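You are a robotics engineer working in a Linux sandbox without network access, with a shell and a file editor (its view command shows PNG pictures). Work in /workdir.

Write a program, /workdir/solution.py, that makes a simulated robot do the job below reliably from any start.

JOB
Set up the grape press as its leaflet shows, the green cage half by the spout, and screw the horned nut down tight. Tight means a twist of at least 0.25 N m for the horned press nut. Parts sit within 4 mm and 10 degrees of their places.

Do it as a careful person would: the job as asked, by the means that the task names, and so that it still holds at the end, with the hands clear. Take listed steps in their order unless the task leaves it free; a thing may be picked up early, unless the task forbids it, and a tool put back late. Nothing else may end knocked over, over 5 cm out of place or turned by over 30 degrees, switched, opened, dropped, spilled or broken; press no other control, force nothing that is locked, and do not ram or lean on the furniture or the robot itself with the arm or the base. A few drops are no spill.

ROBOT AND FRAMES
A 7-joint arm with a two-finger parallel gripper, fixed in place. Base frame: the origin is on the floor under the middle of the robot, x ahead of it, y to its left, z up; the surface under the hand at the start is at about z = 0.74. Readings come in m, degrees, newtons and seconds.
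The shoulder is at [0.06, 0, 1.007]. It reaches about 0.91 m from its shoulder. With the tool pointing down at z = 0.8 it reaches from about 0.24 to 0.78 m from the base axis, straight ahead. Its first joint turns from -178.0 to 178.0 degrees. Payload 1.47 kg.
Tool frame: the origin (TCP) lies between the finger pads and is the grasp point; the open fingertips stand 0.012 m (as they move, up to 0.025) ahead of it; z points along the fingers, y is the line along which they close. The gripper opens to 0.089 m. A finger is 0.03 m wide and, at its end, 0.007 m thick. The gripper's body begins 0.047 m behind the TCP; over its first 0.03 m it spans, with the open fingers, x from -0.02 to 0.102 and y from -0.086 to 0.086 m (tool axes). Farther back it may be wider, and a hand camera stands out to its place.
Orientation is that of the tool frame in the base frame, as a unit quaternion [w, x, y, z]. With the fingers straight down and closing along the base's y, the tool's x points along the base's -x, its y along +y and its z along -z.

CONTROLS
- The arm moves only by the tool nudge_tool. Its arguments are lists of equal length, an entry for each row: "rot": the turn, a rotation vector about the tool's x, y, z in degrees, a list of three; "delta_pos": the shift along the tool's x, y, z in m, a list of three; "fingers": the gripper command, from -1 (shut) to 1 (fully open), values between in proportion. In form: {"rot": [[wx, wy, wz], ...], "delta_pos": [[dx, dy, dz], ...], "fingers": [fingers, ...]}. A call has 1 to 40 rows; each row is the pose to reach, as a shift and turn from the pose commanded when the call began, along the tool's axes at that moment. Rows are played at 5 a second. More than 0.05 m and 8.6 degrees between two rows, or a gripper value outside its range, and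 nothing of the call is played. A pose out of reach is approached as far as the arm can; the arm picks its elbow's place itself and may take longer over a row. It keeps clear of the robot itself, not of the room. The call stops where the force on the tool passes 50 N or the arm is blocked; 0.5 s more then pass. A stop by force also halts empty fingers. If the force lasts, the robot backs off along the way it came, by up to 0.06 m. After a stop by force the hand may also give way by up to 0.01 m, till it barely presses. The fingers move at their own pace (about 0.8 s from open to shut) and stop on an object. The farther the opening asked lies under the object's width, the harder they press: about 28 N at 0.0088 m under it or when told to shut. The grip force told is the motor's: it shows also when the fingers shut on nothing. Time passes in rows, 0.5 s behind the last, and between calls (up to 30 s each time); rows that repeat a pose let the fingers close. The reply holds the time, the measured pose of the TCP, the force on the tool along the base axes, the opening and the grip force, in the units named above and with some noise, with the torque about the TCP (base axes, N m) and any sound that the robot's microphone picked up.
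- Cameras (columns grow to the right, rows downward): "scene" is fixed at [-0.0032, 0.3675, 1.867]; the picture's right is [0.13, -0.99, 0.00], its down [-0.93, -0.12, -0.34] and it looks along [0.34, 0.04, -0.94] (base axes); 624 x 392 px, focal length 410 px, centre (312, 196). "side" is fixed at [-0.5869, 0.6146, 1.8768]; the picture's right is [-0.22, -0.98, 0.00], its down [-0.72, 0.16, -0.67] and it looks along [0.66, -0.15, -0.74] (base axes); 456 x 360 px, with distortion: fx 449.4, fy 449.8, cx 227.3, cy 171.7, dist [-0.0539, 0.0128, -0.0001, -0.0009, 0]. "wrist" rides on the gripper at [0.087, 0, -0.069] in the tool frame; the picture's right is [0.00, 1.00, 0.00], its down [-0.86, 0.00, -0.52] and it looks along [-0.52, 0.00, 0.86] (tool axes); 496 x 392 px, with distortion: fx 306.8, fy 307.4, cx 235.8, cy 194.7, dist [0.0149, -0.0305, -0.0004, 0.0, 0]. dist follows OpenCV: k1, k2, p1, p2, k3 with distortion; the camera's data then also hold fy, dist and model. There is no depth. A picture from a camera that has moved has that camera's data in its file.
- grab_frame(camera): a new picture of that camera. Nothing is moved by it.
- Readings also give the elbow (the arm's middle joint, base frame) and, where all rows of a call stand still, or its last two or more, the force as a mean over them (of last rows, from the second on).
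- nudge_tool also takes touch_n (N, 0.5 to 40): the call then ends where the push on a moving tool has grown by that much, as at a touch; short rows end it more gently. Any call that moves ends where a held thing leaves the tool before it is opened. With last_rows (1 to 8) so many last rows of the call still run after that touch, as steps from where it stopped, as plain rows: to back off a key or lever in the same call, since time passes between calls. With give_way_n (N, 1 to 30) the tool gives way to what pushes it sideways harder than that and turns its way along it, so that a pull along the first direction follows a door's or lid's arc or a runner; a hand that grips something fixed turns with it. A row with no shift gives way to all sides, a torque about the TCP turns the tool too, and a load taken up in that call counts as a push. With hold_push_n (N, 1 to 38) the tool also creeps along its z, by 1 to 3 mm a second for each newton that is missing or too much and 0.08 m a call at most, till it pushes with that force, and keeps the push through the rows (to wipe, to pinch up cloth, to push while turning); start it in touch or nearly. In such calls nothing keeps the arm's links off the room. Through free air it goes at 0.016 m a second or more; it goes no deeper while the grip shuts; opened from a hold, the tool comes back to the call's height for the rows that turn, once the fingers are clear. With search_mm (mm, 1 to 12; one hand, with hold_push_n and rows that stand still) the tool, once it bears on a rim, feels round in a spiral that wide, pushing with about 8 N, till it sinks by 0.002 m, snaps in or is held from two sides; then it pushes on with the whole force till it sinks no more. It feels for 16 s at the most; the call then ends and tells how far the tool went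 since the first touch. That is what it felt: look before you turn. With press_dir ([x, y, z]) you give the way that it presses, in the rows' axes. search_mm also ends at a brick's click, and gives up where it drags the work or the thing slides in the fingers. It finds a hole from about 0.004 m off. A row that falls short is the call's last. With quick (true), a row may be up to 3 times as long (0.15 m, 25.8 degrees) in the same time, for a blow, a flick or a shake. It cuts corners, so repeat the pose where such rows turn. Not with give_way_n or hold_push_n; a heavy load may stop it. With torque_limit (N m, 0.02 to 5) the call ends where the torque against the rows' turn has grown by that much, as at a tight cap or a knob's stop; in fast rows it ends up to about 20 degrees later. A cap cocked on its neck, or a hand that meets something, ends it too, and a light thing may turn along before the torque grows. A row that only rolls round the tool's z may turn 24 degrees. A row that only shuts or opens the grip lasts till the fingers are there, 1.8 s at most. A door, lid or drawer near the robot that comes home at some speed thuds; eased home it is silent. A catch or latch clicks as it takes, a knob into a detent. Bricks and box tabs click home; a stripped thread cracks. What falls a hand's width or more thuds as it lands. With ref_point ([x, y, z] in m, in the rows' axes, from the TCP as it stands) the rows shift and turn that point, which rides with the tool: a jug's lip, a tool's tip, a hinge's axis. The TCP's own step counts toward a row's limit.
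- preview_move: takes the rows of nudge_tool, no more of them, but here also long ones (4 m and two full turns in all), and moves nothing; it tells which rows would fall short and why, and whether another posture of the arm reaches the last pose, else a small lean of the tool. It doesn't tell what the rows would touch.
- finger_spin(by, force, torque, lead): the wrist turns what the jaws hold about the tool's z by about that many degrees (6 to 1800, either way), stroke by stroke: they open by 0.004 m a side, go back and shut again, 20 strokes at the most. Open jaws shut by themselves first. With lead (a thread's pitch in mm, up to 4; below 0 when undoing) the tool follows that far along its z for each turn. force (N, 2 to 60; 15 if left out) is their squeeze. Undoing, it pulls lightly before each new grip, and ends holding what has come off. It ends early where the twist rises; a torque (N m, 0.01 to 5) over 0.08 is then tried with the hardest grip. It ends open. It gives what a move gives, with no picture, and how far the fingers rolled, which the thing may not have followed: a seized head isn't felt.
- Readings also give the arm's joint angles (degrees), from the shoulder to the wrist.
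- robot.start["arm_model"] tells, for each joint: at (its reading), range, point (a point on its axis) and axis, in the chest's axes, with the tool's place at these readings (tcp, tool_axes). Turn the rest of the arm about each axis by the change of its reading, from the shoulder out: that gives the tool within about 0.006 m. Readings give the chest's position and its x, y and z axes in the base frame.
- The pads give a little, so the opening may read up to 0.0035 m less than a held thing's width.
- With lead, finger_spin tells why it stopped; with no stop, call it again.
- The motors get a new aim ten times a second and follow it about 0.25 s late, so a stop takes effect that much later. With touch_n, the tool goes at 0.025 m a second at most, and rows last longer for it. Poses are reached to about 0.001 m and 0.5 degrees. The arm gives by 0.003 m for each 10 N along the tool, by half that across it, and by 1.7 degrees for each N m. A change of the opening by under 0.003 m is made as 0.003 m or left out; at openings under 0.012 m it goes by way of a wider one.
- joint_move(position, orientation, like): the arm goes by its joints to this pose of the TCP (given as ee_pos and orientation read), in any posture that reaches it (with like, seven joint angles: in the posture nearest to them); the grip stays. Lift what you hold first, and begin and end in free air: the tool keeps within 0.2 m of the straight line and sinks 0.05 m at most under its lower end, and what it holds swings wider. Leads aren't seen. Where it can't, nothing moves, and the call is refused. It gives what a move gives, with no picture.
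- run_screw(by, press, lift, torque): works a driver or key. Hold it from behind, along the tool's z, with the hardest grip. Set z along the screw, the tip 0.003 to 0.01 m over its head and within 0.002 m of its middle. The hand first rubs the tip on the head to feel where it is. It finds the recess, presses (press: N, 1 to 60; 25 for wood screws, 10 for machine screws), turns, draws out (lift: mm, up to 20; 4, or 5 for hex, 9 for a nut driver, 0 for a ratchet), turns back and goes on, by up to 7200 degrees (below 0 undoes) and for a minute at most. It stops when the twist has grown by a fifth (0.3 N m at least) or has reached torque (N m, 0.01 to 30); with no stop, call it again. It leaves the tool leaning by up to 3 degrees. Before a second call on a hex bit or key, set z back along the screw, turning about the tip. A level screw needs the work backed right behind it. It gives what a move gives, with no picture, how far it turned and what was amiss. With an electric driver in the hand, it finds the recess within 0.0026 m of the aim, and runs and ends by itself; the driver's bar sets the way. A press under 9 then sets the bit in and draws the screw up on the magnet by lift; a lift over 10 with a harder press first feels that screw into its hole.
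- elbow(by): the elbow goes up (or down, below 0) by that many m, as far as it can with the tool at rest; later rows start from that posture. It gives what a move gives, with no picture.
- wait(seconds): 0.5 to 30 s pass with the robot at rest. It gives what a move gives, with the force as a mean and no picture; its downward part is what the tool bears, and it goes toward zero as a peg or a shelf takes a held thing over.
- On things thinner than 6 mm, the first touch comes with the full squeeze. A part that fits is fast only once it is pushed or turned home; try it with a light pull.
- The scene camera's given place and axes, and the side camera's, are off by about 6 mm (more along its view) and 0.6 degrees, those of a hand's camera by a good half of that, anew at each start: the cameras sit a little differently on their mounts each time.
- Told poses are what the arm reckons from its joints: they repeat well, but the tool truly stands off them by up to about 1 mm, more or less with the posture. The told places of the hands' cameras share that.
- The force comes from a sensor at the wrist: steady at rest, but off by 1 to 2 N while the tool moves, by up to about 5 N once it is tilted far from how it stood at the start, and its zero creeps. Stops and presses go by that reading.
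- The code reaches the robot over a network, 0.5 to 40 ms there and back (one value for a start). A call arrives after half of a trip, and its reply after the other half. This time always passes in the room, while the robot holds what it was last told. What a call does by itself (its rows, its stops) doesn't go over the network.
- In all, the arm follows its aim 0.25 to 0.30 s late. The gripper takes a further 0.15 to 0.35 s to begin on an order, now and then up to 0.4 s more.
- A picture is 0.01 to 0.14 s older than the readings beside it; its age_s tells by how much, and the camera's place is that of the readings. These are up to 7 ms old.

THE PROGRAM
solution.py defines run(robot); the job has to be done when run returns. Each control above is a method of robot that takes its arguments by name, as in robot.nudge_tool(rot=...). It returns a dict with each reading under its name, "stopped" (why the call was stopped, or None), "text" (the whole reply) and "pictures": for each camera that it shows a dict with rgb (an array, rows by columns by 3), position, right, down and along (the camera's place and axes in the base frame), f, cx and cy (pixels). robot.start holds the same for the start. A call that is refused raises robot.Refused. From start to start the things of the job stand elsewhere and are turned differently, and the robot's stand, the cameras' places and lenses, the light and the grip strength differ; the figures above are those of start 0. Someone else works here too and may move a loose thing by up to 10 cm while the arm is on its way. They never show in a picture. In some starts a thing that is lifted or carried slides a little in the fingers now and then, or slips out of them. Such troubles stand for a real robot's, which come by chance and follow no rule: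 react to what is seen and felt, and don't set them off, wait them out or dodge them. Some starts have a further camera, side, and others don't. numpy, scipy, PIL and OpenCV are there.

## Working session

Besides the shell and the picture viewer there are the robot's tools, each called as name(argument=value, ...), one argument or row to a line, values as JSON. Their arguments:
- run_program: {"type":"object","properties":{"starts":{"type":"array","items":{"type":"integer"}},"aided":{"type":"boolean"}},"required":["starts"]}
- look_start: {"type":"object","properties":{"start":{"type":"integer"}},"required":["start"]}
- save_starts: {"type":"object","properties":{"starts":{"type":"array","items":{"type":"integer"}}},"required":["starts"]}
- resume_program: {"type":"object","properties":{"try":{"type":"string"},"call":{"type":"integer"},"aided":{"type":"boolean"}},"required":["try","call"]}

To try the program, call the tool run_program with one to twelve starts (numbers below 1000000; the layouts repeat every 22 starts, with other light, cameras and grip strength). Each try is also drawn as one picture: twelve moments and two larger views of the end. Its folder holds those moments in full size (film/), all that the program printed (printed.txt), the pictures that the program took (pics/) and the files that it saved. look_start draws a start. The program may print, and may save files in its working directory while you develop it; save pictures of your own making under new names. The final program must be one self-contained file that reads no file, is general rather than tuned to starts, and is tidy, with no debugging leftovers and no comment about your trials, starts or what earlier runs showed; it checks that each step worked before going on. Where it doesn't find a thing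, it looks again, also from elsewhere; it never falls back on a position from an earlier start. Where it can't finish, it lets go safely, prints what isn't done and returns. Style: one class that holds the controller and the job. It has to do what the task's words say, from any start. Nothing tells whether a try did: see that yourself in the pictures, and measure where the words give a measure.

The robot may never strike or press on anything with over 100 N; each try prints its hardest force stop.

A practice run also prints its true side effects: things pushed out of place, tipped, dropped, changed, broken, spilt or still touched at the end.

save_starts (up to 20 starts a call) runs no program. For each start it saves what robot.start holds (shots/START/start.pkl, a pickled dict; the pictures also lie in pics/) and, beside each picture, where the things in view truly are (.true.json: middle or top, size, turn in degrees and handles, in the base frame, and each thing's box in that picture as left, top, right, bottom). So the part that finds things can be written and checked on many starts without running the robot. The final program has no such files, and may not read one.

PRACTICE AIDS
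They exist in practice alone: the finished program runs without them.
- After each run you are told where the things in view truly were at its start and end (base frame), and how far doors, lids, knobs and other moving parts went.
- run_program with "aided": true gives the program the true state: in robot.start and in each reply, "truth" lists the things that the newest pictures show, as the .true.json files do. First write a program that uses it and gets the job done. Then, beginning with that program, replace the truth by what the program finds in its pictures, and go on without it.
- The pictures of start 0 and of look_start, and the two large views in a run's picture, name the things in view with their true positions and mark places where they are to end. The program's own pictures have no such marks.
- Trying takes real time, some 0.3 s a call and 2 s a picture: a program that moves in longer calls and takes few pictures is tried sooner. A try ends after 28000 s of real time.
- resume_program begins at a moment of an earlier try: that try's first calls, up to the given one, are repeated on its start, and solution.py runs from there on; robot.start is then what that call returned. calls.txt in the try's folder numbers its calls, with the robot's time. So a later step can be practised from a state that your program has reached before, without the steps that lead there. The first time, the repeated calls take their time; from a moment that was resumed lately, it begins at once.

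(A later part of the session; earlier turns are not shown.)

View /workdir/v/a.png

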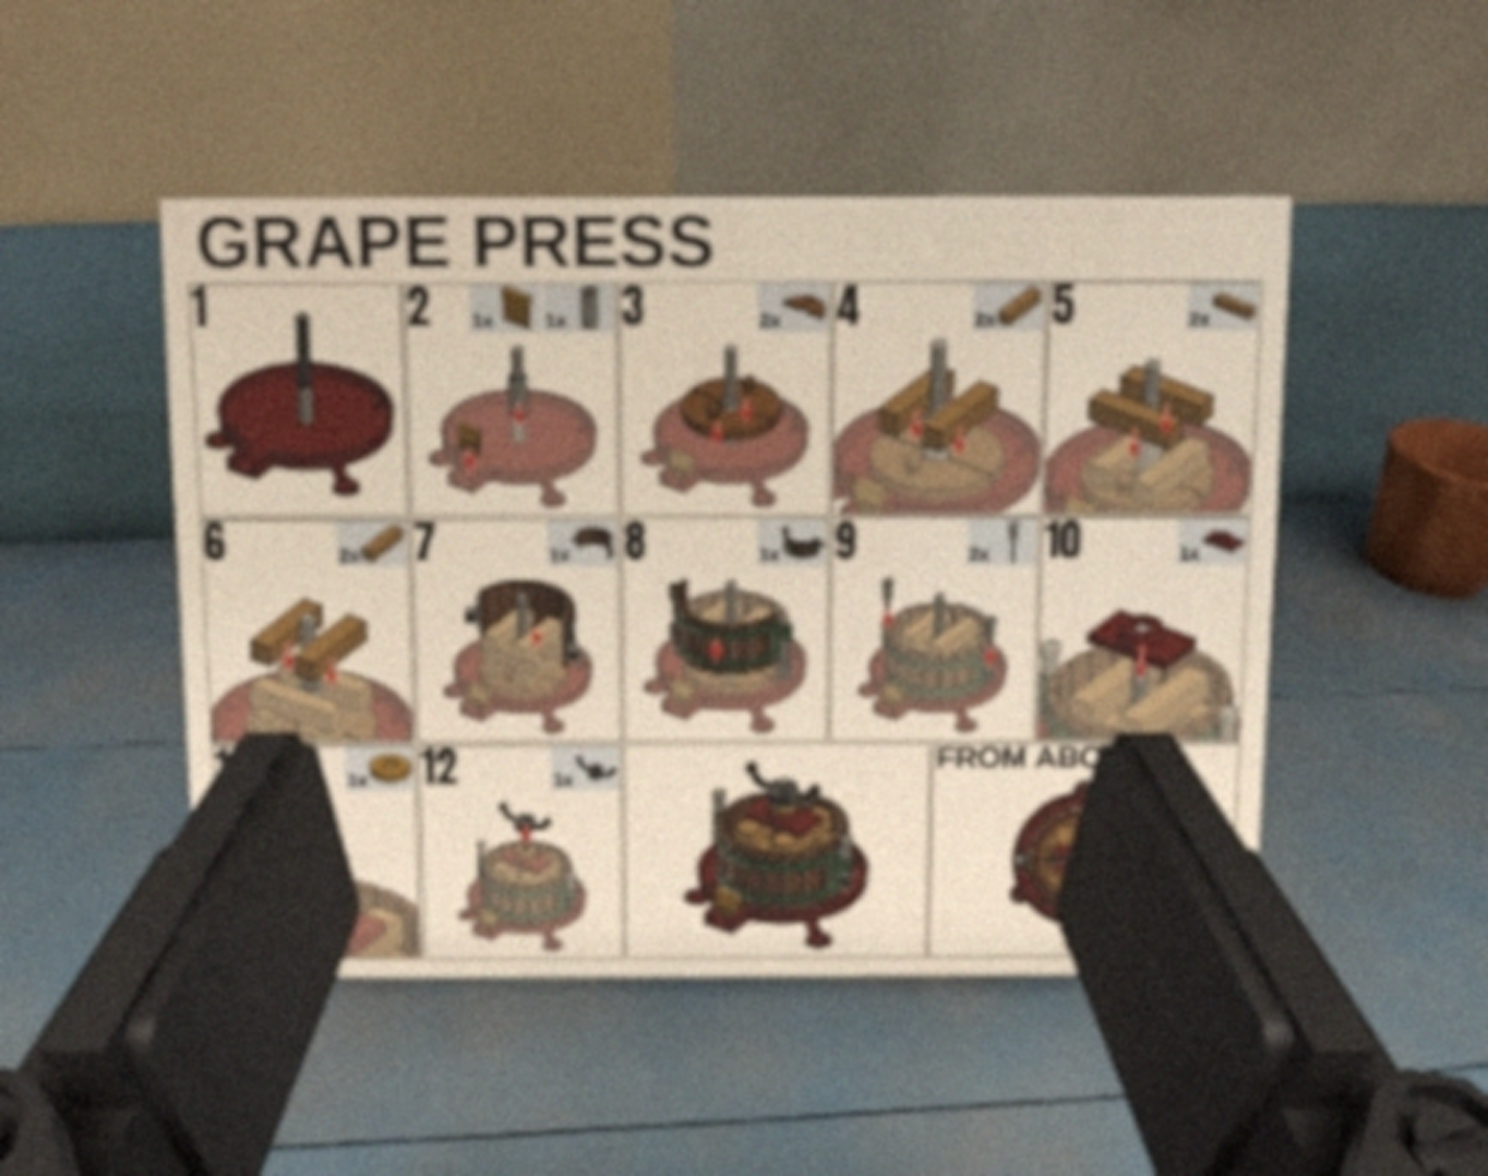

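View /workdir/v/b.png

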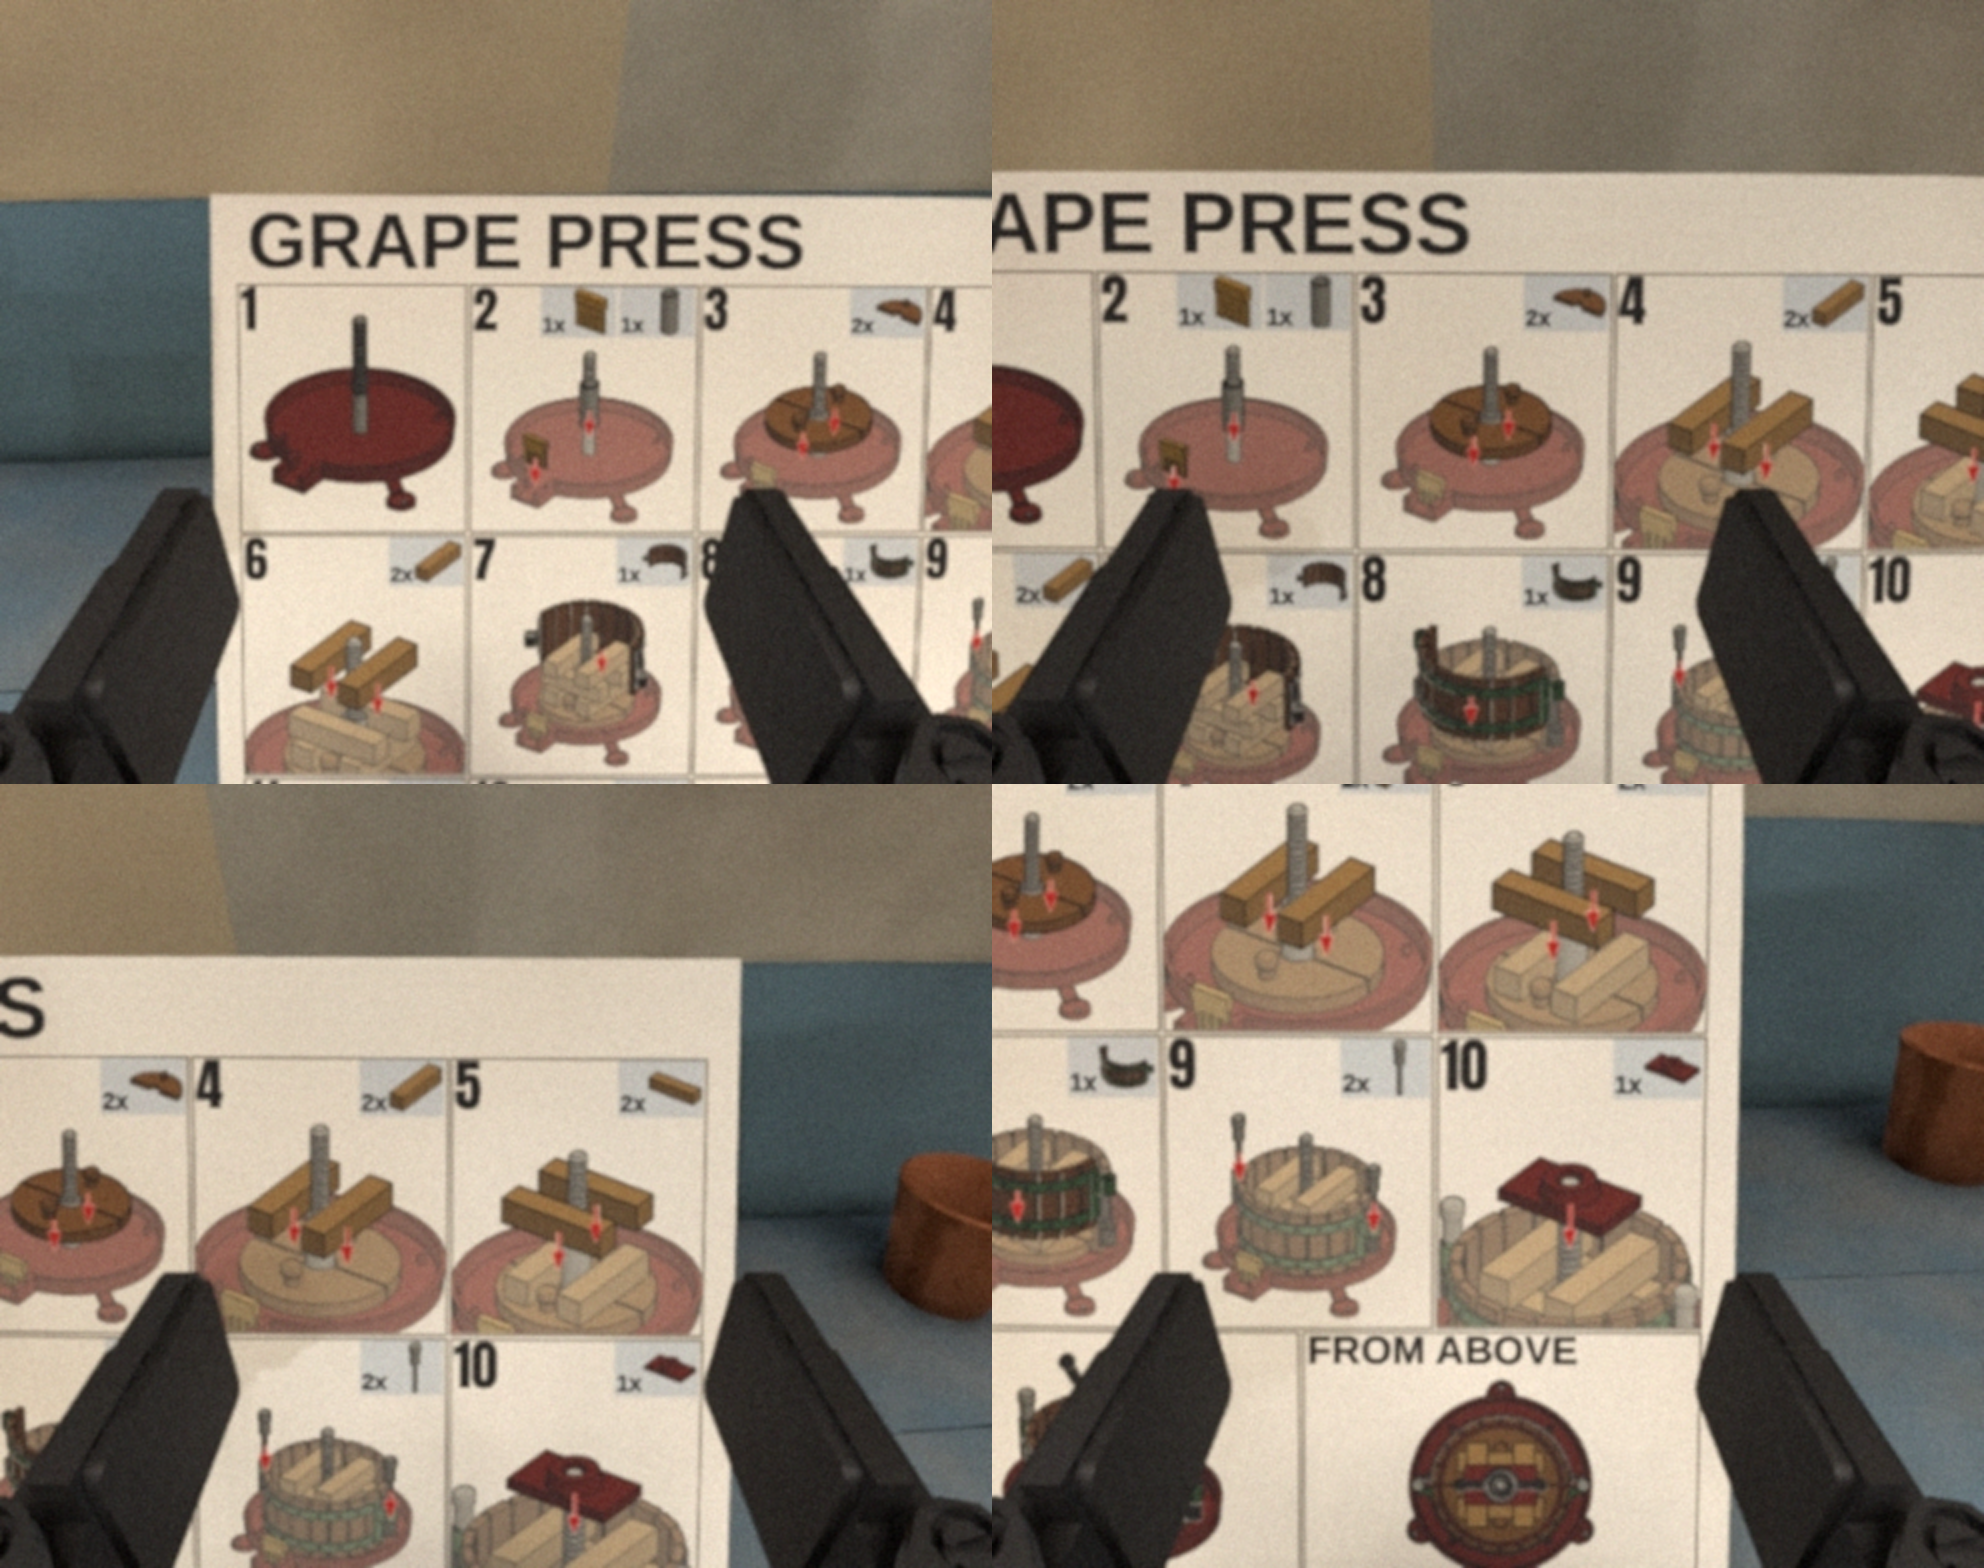

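View /workdir/v/c.png

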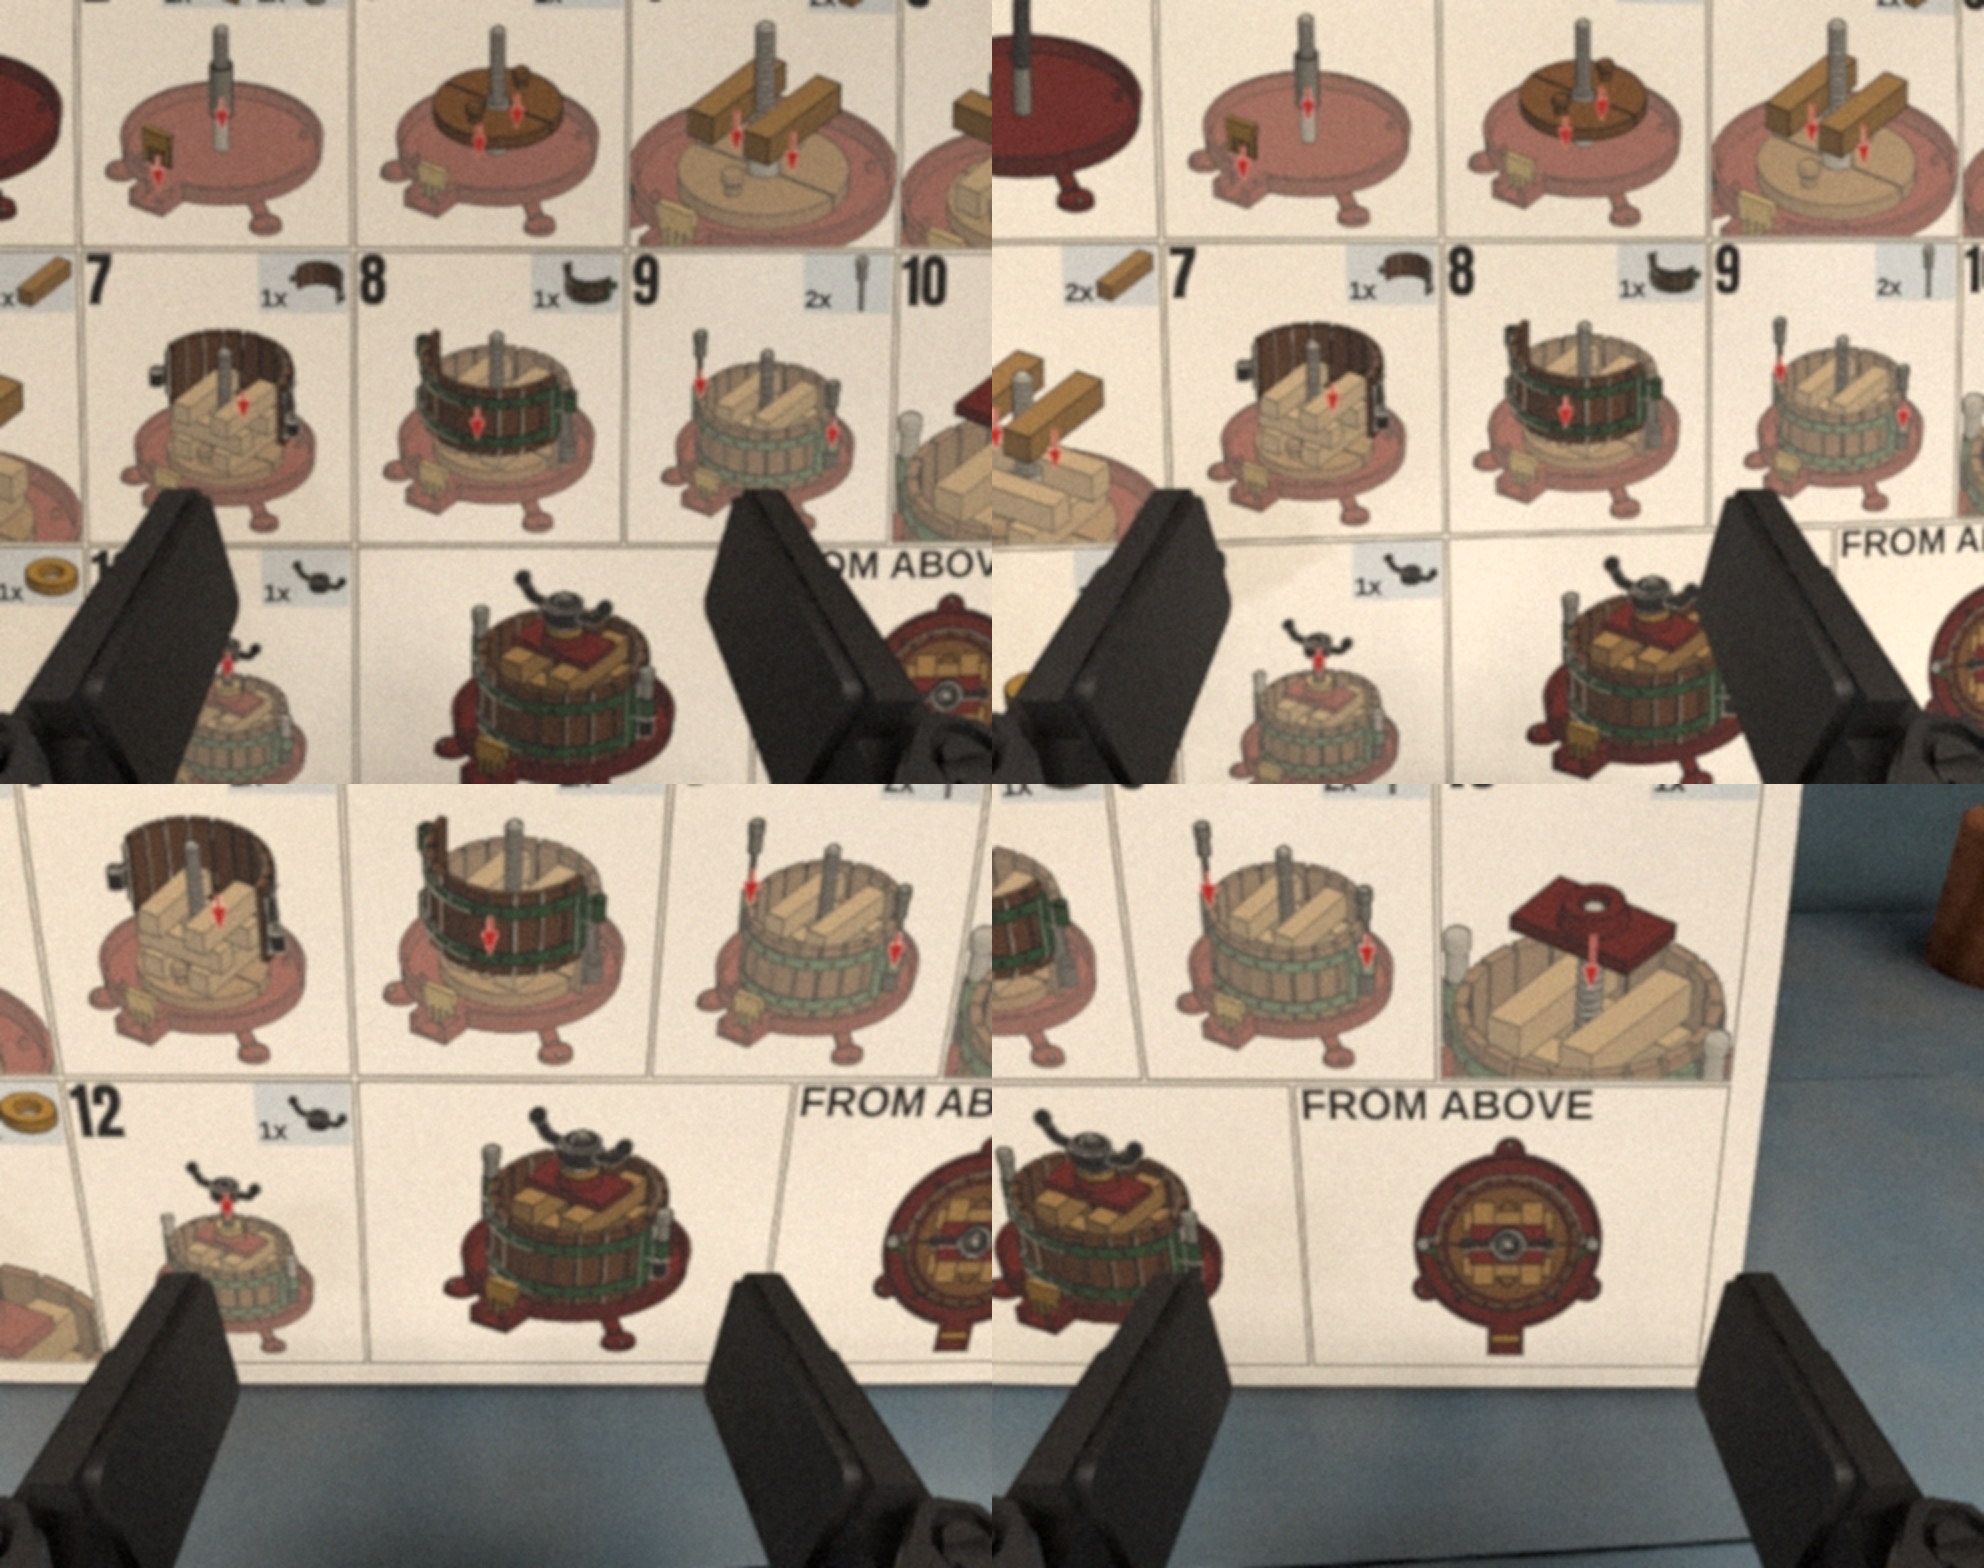

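look_start(
  start=8,
)

```text
time_s: 0.0
ee_pos: [0.4197, 0.2473, 1.1372]
orientation: [0.0, 0.001, 1.0, 0.0]
contact_force: [0.0, 0.0, 0.0]
moment: [0.0, 0.0, 0.0]
gripper_width: 0.0889
grip_force: 0.1
joint angles: [35.3, -6.5, -0.7, 96.1, -0.1, 90.4, -145.3]
elbow: [0.076, 0.0099, 1.3041]
chest position: [-0.0, 0.0001, 1.007]
chest axes: [[1.0, -0.0002, 0.0], [0.0002, 1.0, 0.0], [0.0, 0.0, 1.0]]
pictures: runs/004_start8/pics/000_scene.png, runs/004_start8/pics/000_wrist.png, runs/004_start8/pics/000_side.png
```

```bash
cd /workdir; python3 -c "
import cv2,pickle,numpy as np
ims=[cv2.imread(f'shots/{i}/pics/000_wrist.png') for i in range(20)]
cv2.imwrite('v/b.png',np.vstack([np.hstack(ims[r*4:r*4+4]) for r in range(5)]))
"; cat runs/003_start0/printed.txt | head -8
```

```text
dict_keys(['stopped', 'text', 'time_s', 'ee_pos', 'orientation', 'contact_force', 'moment', 'gripper_width', 'grip_force', 'joint angles', 'elbow', 'chest position', 'chest axes', 'truth', 'pictures', 'arm_model'])
{'name': 'black-banded cage half', 'centre': [0.285, 0.693, 0.781], 'size': [0.208, 0.09, 0.082], 'yaw': -76.0, 'tilt': 0, 'foot_top_z': [0.74, 0.822]}
{'name': 'green-banded cage half', 'centre': [0.151, 0.603, 0.781], 'size': [0.208, 0.09, 0.082], 'yaw': -45.0, 'tilt': 0, 'foot_top_z': [0.74, 0.822]}
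{'name': 'half-moon board', 'centre': [0.539, 0.393, 0.756], 'size': [0.136, 0.067, 0.033], 'yaw': -65.0, 'tilt': 0, 'foot_top_z': [0.74, 0.773]}
{'name': 'half-moon board', 'centre': [0.719, 0.216, 0.756], 'size': [0.136, 0.067, 0.033], 'yaw': -58.0, 'tilt': 0, 'foot_top_z': [0.74, 0.773]}
{'name': 'press block', 'centre': [0.436, 0.305, 0.752], 'size': [0.1, 0.024, 0.024], 'yaw': 73.0, 'tilt': 0, 'foot_top_z': [0.74, 0.764]}
{'name': 'press block', 'centre': [0.489, 0.25, 0.752], 'size': [0.1, 0.024, 0.024], 'yaw': 43.0, 'tilt': 0, 'foot_top_z': [0.74, 0.764]}
{'name': 'press block', 'centre': [0.544, 0.226, 0.752], 'size': [0.1, 0.024, 0.024], 'yaw': 39.0, 'tilt': 0, 'foot_top_z': [0.74, 0.764]}
```

View /workdir/v/b.png

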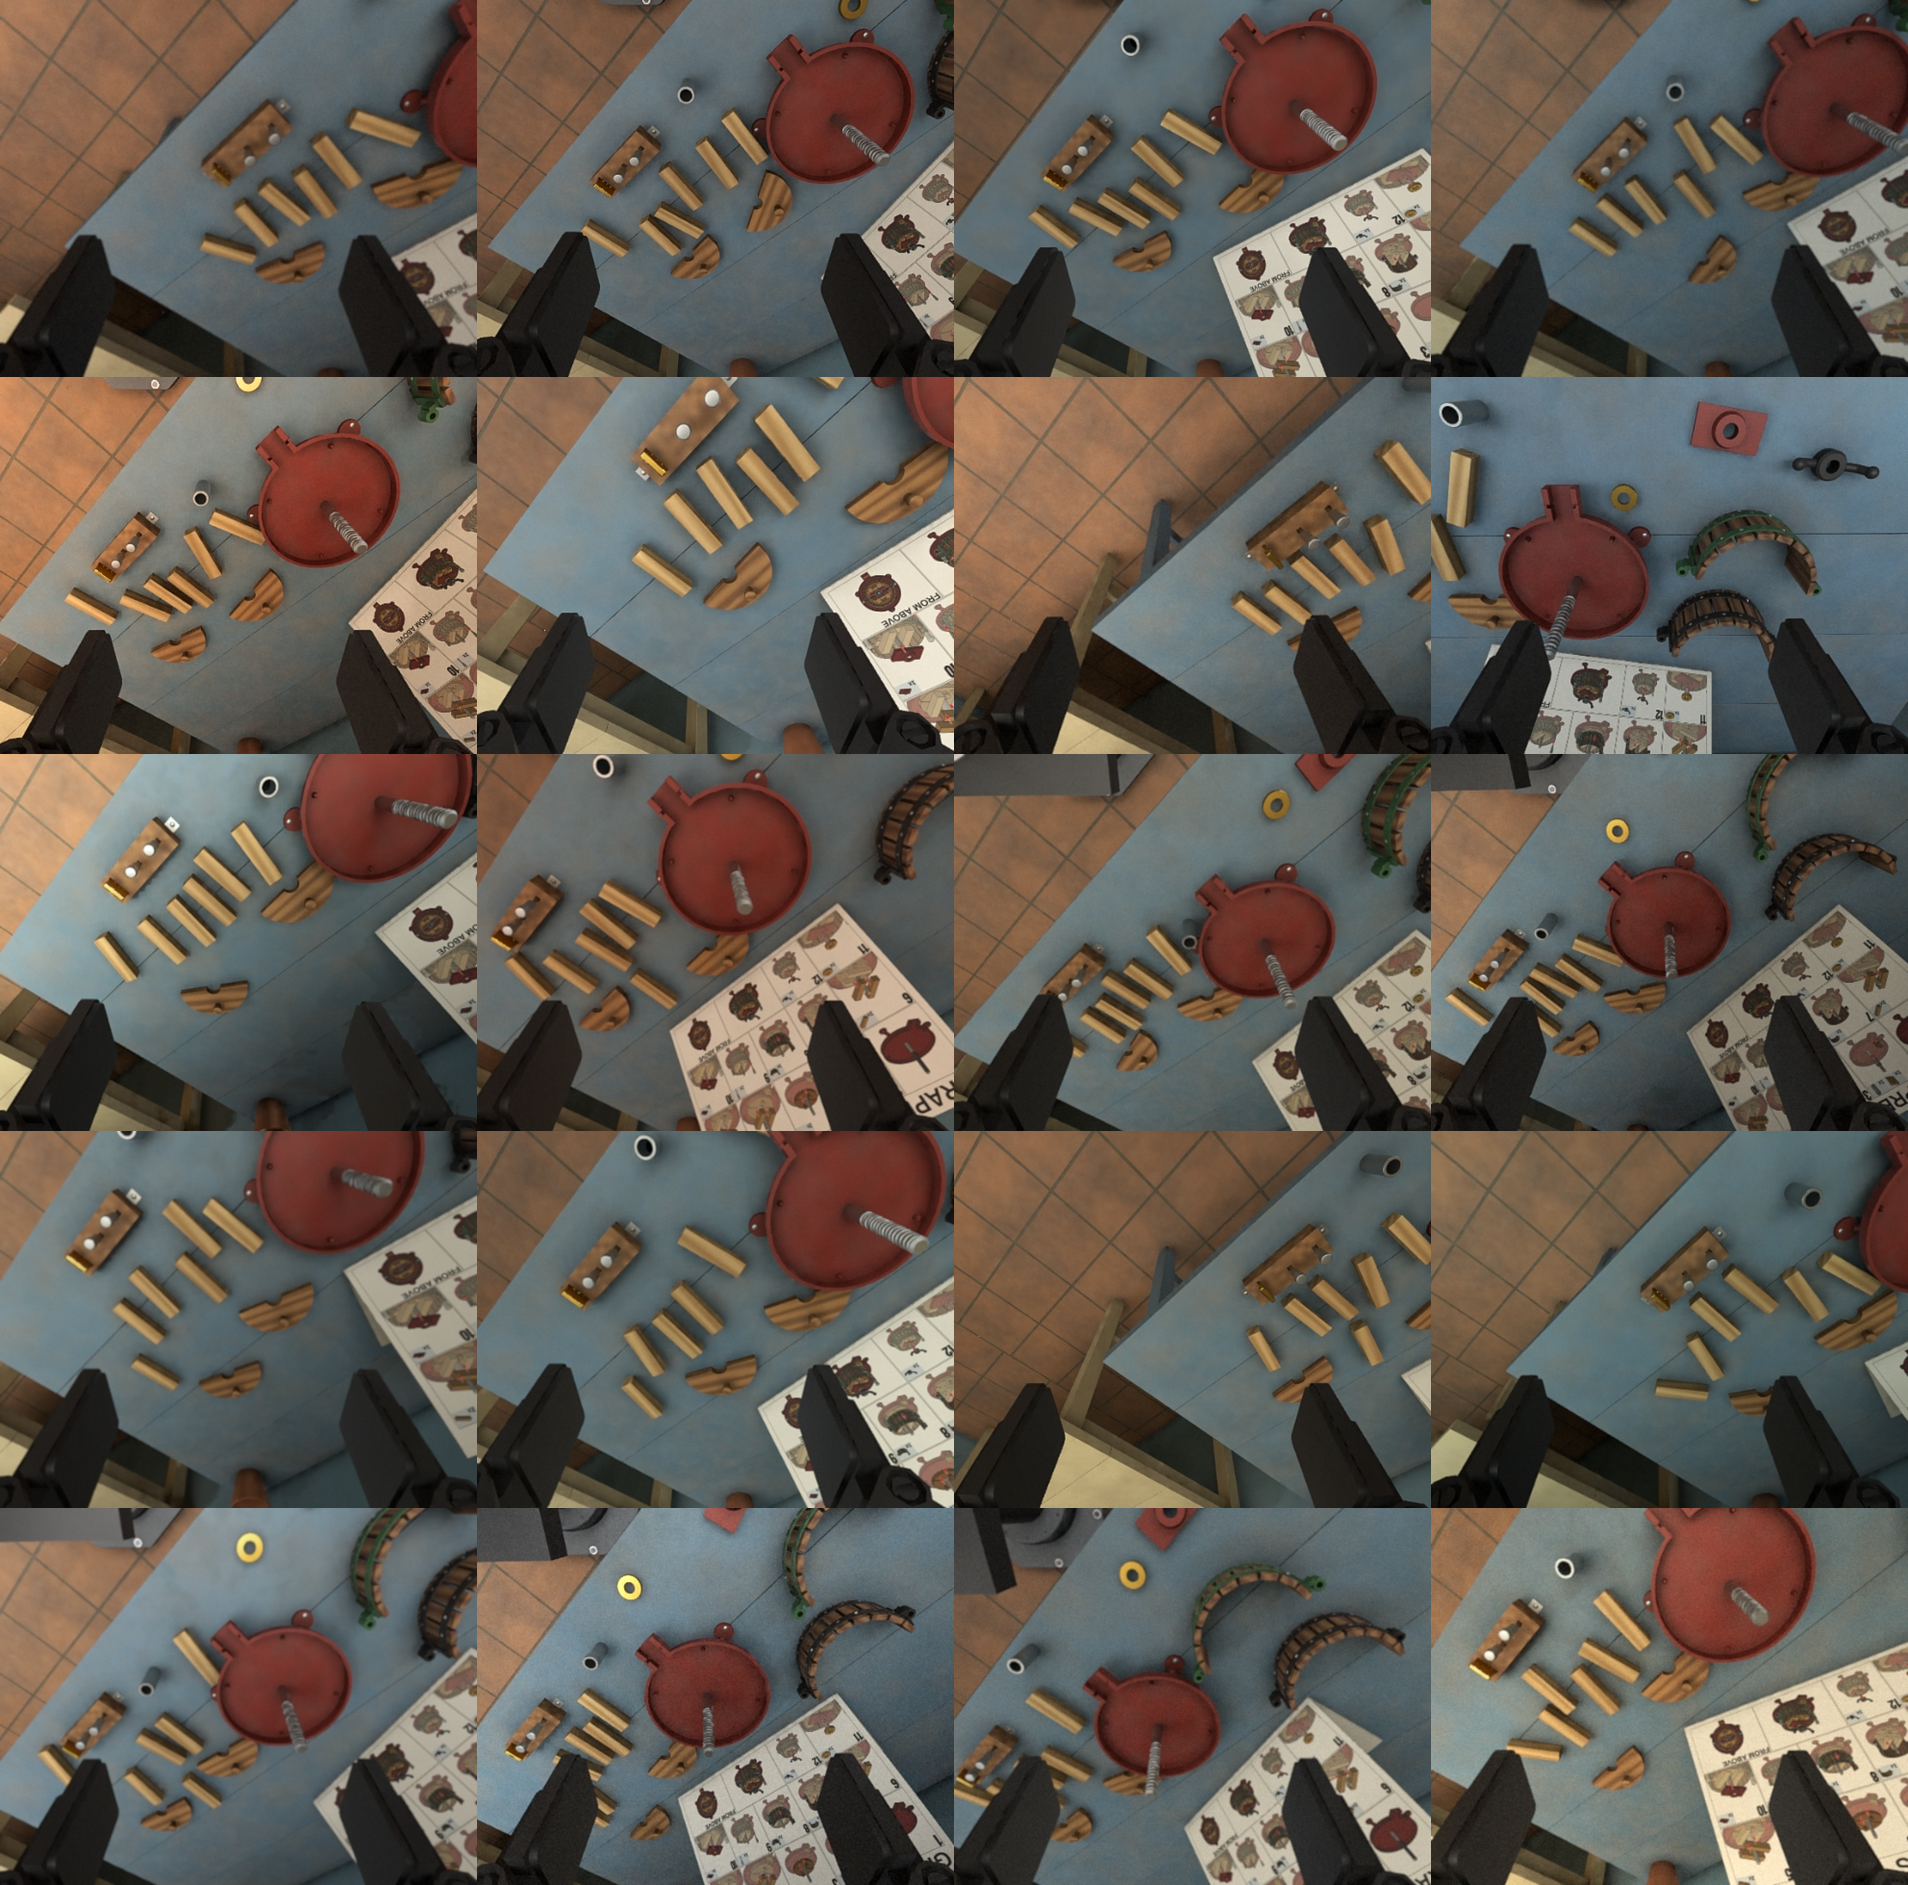

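View /workdir/runs/004_start8/pics/000_scene.png

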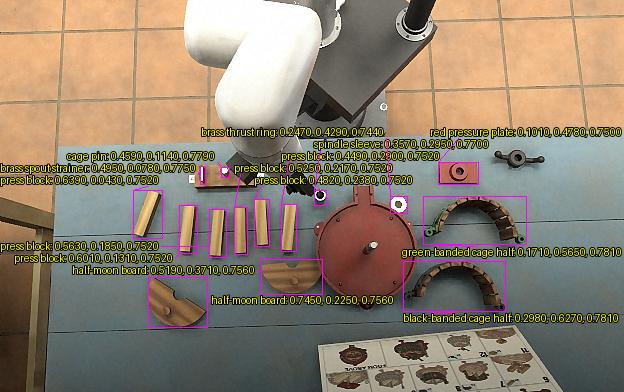

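```bash
cd /workdir; python3 -c "
import pickle, json, numpy as np
for s in range(22):
    d=pickle.load(open(f'shots/{s}/start.pkl','rb'))
    T={}
    for t in json.load(open(f'shots/{s}/pics/000_scene.true.json'))['things']: T.setdefault(t['name'],[]).append(t)
    w=d['pictures']['wrist']
    print(s,len(T),[(t['centre'],t['yaw']) for t in T['cage pin']+T['brass spout strainer']], np.round(w['position']-d['ee_pos'],4), w['along'],w['right'],w['cx'],w['cy'],w['dist'])
for s in range(22):
    T={}
    for t in json.load(open(f'shots/{s}/pics/000_scene.true.json'))['things']: T.setdefault(t['name'],[]).append(t)
    print(s,[(t['centre'][:2],t['yaw']) for n in ['black-banded cage half','green-banded cage half','half-moon board','spindle sleeve','red pressure plate','brass thrust ring'] for t in T[n]])
"

```

```text
0 9 [([0.428, 0.144, 0.779], -45.0), ([0.459, 0.114, 0.779], -45.0), ([0.495, 0.078, 0.775], 45.0)] [-0.087   0.0007  0.0697] [ 0.5175  0.0015 -0.8556] [-8.0e-04  1.0e+00  1.2e-03] 235.8 194.7 [ 0.0149 -0.0305 -0.0004  0.      0.    ]
1 9 [([0.428, 0.144, 0.779], -45.0), ([0.459, 0.114, 0.779], -45.0), ([0.495, 0.078, 0.775], 45.0)] [-0.0876 -0.0006  0.0698] [ 0.5174  0.0025 -0.8557] [-0.0015  1.      0.0019] 235.8 194.7 [ 0.0149 -0.0305 -0.0004  0.      0.    ]
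2 9 [([0.428, 0.144, 0.779], -45.0), ([0.459, 0.114, 0.779], -45.0), ([0.495, 0.078, 0.775], 45.0)] [-0.0861 -0.0009  0.0698] [ 0.5158  0.0036 -0.8567] [-0.0042  1.      0.0017] 235.8 194.7 [ 0.0149 -0.0305 -0.0004  0.      0.    ]
3 9 [([0.428, 0.144, 0.779], -45.0), ([0.459, 0.114, 0.779], -45.0), ([0.495, 0.078, 0.775], 45.0)] [-0.0872 -0.0007  0.0696] [ 0.5196  0.0015 -0.8545] [-6.0e-04  1.0e+00  1.4e-03] 235.8 194.7 [ 0.0149 -0.0305 -0.0004  0.      0.    ]
4 9 [([0.428, 0.144, 0.779], -45.0), ([0.459, 0.114, 0.779], -45.0), ([0.495, 0.078, 0.775], 45.0)] [-0.0871 -0.0003  0.07  ] [ 0.5163 -0.002  -0.8564] [ 0.0018  1.     -0.0013] 235.8 194.7 [ 0.0149 -0.0305 -0.0004  0.      0.    ]
5 9 [([0.358, 0.215, 0.779], -45.0), ([0.388, 0.185, 0.779], -45.0), ([0.424, 0.148, 0.775], 45.0)] [-0.0872 -0.0003  0.0699] [ 5.185e-01  1.000e-04 -8.550e-01] [4.e-04 1.e+00 4.e-04] 235.8 194.7 [ 0.0149 -0.0305 -0.0004  0.      0.    ]
6 9 [([0.428, 0.144, 0.779], -45.0), ([0.459, 0.114, 0.779], -45.0), ([0.495, 0.078, 0.775], 45.0)] [-0.0857  0.0001  0.0697] [ 5.184e-01  6.000e-04 -8.552e-01] [-1.1e-03  1.0e+00 -1.0e-04] 235.8 194.7 [ 0.0149 -0.0305 -0.0004  0.      0.    ]
7 9 [([0.355, -0.251, 0.779], -90.0), ([0.355, -0.294, 0.779], -90.0), ([0.355, -0.345, 0.775], 0.0)] [-0.0864 -0.0006  0.0699] [ 0.5159  0.0013 -0.8567] [-6.0e-04  1.0e+00  1.1e-03] 235.8 194.7 [ 0.0149 -0.0305 -0.0004  0.      0.    ]
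8 9 [([0.428, 0.144, 0.779], -45.0), ([0.459, 0.114, 0.779], -45.0), ([0.495, 0.078, 0.775], 45.0)] [-0.0859  0.0003  0.07  ] [ 5.161e-01 -8.000e-04 -8.565e-01] [0.0016 1.     0.    ] 235.8 194.7 [ 0.0149 -0.0305 -0.0004  0.      0.    ]
9 9 [([0.428, 0.144, 0.779], -45.0), ([0.459, 0.114, 0.779], -45.0), ([0.495, 0.078, 0.775], 45.0)] [-0.0866  0.0009  0.0699] [ 0.5175 -0.0025 -0.8557] [ 0.0012  1.     -0.0022] 235.8 194.7 [ 0.0149 -0.0305 -0.0004  0.      0.    ]
10 9 [([0.428, 0.144, 0.779], -45.0), ([0.459, 0.114, 0.779], -45.0), ([0.495, 0.078, 0.775], 45.0)] [-0.0869 -0.0009  0.0696] [ 5.178e-01 -1.000e-04 -8.555e-01] [-0.e+00  1.e+00 -1.e-04] 235.8 194.7 [ 0.0149 -0.0305 -0.0004  0.      0.    ]
11 9 [([0.428, 0.144, 0.779], -45.0), ([0.459, 0.114, 0.779], -45.0), ([0.495, 0.078, 0.775], 45.0)] [-0.0862  0.0006  0.0697] [ 0.5187  0.0023 -0.8549] [-0.0012  1.      0.0019] 235.8 194.7 [ 0.0149 -0.0305 -0.0004  0.      0.    ]
12 9 [([0.428, 0.144, 0.779], -45.0), ([0.459, 0.114, 0.779], -45.0), ([0.495, 0.078, 0.775], 45.0)] [-0.0866 -0.0007  0.07  ] [ 5.172e-01  2.000e-04 -8.559e-01] [-5.e-04  1.e+00 -0.e+00] 235.8 194.7 [ 0.0149 -0.0305 -0.0004  0.      0.    ]
13 9 [([0.428, 0.144, 0.779], -45.0), ([0.459, 0.114, 0.779], -45.0), ([0.495, 0.078, 0.775], 45.0)] [-0.0871 -0.0007  0.07  ] [ 0.5173 -0.0009 -0.8557] [-0.     1.    -0.001] 235.8 194.7 [ 0.0149 -0.0305 -0.0004  0.      0.    ]
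14 9 [([0.428, 0.144, 0.779], -45.0), ([0.459, 0.114, 0.779], -45.0), ([0.495, 0.078, 0.775], 45.0)] [-0.0855  0.0006  0.0697] [ 5.153e-01  2.000e-04 -8.570e-01] [1.e-03 1.e+00 7.e-04] 235.8 194.7 [ 0.0149 -0.0305 -0.0004  0.      0.    ]
15 9 [([0.428, 0.144, 0.779], -45.0), ([0.459, 0.114, 0.779], -45.0), ([0.495, 0.078, 0.775], 45.0)] [-0.0865  0.0009  0.0696] [ 0.5159 -0.0011 -0.8567] [ 4.e-04  1.e+00 -1.e-03] 235.8 194.7 [ 0.0149 -0.0305 -0.0004  0.      0.    ]
16 9 [([0.428, 0.144, 0.779], -45.0), ([0.459, 0.114, 0.779], -45.0), ([0.495, 0.078, 0.775], 45.0)] [-0.0866  0.0005  0.0697] [ 0.5193 -0.0012 -0.8546] [ 6.e-04  1.e+00 -1.e-03] 235.8 194.7 [ 0.0149 -0.0305 -0.0004  0.      0.    ]
17 9 [([0.428, 0.144, 0.779], -45.0), ([0.459, 0.114, 0.779], -45.0), ([0.495, 0.078, 0.775], 45.0)] [-0.0863  0.0006  0.0701] [ 0.5171 -0.0016 -0.856 ] [ 2.6e-03  1.0e+00 -4.0e-04] 235.8 194.7 [ 0.0149 -0.0305 -0.0004  0.      0.    ]
18 9 [([0.428, 0.144, 0.779], -45.0), ([0.459, 0.114, 0.779], -45.0), ([0.495, 0.078, 0.775], 45.0)] [-0.086   0.0002  0.0697] [ 5.176e-01  7.000e-04 -8.557e-01] [-2.e-04  1.e+00  8.e-04] 235.8 194.7 [ 0.0149 -0.0305 -0.0004  0.      0.    ]
19 9 [([0.428, 0.144, 0.779], -45.0), ([0.459, 0.114, 0.779], -45.0), ([0.495, 0.078, 0.775], 45.0)] [-0.0859  0.0001  0.0698] [ 5.173e-01  1.000e-04 -8.558e-01] [0.0014 1.     0.001 ] 235.8 194.7 [ 0.0149 -0.0305 -0.0004  0.      0.    ]
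20 9 [([0.428, 0.144, 0.779], -45.0), ([0.459, 0.114, 0.779], -45.0), ([0.495, 0.078, 0.775], 45.0)] [-0.0861 -0.0002  0.0697] [ 5.174e-01  8.000e-04 -8.558e-01] [-2.e-04  1.e+00  8.e-04] 235.8 194.7 [ 0.0149 -0.0305 -0.0004  0.      0.    ]
21 9 [([0.428, 0.144, 0.779], -45.0), ([0.459, 0.114, 0.779], -45.0), ([0.495, 0.078, 0.775], 45.0)] [-0.0873 -0.0006  0.0695] [ 0.5173 -0.001  -0.8559] [ 8.e-04  1.e+00 -7.e-04] 235.8 194.7 [ 0.0149 -0.0305 -0.0004  0.      0.    ]
0 [([0.285, 0.693], -76.0), ([0.151, 0.603], -45.0), ([0.539, 0.393], -65.0), ([0.719, 0.216], -58.0), ([0.263, 0.254], -52.0), ([0.11, 0.519], -48.0), ([0.198, 0.416], -34.0)]
1 [([0.27, 0.638], -44.0), ([0.151, 0.603], -45.0), ([0.552, 0.379], -10.0), ([0.704, 0.241], -37.0), ([0.335, 0.222], -33.0), ([0.115, 0.5], -65.0), ([0.227, 0.448], -74.0)]
2 [([0.309, 0.763], -73.0), ([0.157, 0.641], -56.0), ([0.535, 0.421], -38.0), ([0.697, 0.213], -56.0), ([0.295, 0.22], -67.0), ([0.113, 0.505], -54.0), ([0.222, 0.399], -75.0)]
3 [([0.216, 0.715], -34.0), ([0.178, 0.548], -52.0), ([0.534, 0.42], -60.0), ([0.713, 0.317], -25.0), ([0.348, 0.214], -61.0), ([0.096, 0.461], -54.0), ([0.227, 0.316], -51.0)]
4 [([0.211, 0.709], -48.0), ([0.149, 0.586], -40.0), ([0.586, 0.363], -34.0), ([0.72, 0.196], -59.0), ([0.356, 0.253], -57.0), ([0.062, 0.473], -50.0), ([0.204, 0.321], -13.0)]
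5 [([0.19, 0.761], -26.0), ([0.05, 0.703], -43.0), ([0.47, 0.476], -46.0), ([0.623, 0.273], -37.0), ([0.279, 0.395], -11.0), ([0.003, 0.542], -47.0), ([0.18, 0.508], -57.0)]
6 [([0.305, 0.705], -36.0), ([0.212, 0.608], -41.0), ([0.546, 0.397], -26.0), ([0.685, 0.222], -52.0), ([0.278, 0.223], -34.0), ([0.106, 0.519], -43.0), ([0.213, 0.386], -54.0)]
7 [([0.617, 0.223], -96.0), ([0.48, 0.252], -100.0), ([0.613, -0.157], -90.0), ([0.654, -0.402], -84.0), ([0.309, -0.095], -61.0), ([0.332, 0.205], -99.0), ([0.416, 0.073], -116.0)]
8 [([0.298, 0.627], -53.0), ([0.171, 0.565], -51.0), ([0.519, 0.371], -41.0), ([0.745, 0.225], -79.0), ([0.357, 0.295], -25.0), ([0.101, 0.478], -47.0), ([0.247, 0.429], -80.0)]
9 [([0.3, 0.71], -46.0), ([0.121, 0.6], -43.0), ([0.544, 0.44], -41.0), ([0.694, 0.209], -44.0), ([0.252, 0.287], -82.0), ([0.099, 0.481], -36.0), ([0.228, 0.439], -8.0)]
10 [([0.22, 0.726], -48.0), ([0.152, 0.614], -40.0), ([0.538, 0.379], -60.0), ([0.689, 0.221], -28.0), ([0.361, 0.324], -69.0), ([0.111, 0.503], -42.0), ([0.174, 0.44], -74.0)]
11 [([0.276, 0.688], -60.0), ([0.152, 0.613], -40.0), ([0.575, 0.383], -75.0), ([0.71, 0.239], -48.0), ([0.378, 0.229], -41.0), ([0.076, 0.45], -51.0), ([0.222, 0.364], -32.0)]
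12 [([0.272, 0.655], -45.0), ([0.144, 0.602], -48.0), ([0.606, 0.399], -64.0), ([0.779, 0.317], -65.0), ([0.325, 0.183], -45.0), ([0.233, 0.436], -58.0), ([0.174, 0.341], -65.0)]
13 [([0.298, 0.648], -55.0), ([0.155, 0.571], -38.0), ([0.538, 0.437], -68.0), ([0.688, 0.304], -69.0), ([0.308, 0.2], -25.0), ([0.079, 0.468], -16.0), ([0.22, 0.412], -12.0)]
14 [([0.324, 0.65], -26.0), ([0.144, 0.569], -44.0), ([0.536, 0.42], -31.0), ([0.728, 0.208], -39.0), ([0.316, 0.205], -13.0), ([0.091, 0.451], -44.0), ([0.223, 0.421], -15.0)]
15 [([0.284, 0.683], -56.0), ([0.178, 0.568], -38.0), ([0.567, 0.419], -46.0), ([0.745, 0.288], -77.0), ([0.353, 0.256], -11.0), ([0.069, 0.48], -45.0), ([0.184, 0.396], -21.0)]
16 [([0.22, 0.699], -43.0), ([0.162, 0.581], -40.0), ([0.555, 0.369], -53.0), ([0.734, 0.228], -54.0), ([0.362, 0.233], -15.0), ([0.081, 0.481], -54.0), ([0.172, 0.387], -71.0)]
17 [([0.275, 0.651], -44.0), ([0.127, 0.605], -39.0), ([0.551, 0.384], -37.0), ([0.773, 0.315], -35.0), ([0.301, 0.265], -29.0), ([0.081, 0.479], -27.0), ([0.2, 0.327], -48.0)]
18 [([0.235, 0.694], -54.0), ([0.172, 0.556], -48.0), ([0.535, 0.398], -61.0), ([0.7, 0.236], -44.0), ([0.25, 0.247], -50.0), ([0.058, 0.469], -42.0), ([0.135, 0.416], -34.0)]
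19 [([0.223, 0.734], -36.0), ([0.126, 0.627], -43.0), ([0.53, 0.39], -42.0), ([0.754, 0.277], -43.0), ([0.349, 0.233], -11.0), ([0.128, 0.487], -46.0), ([0.22, 0.41], -49.0)]
20 [([0.284, 0.734], -51.0), ([0.174, 0.573], -42.0), ([0.531, 0.387], -52.0), ([0.66, 0.254], -48.0), ([0.381, 0.209], -40.0), ([0.098, 0.472], -18.0), ([0.159, 0.351], -53.0)]
21 [([0.288, 0.754], -56.0), ([0.196, 0.634], -53.0), ([0.586, 0.372], -51.0), ([0.724, 0.206], -37.0), ([0.342, 0.3], -63.0), ([0.129, 0.491], -30.0), ([0.192, 0.374], -62.0)]
```

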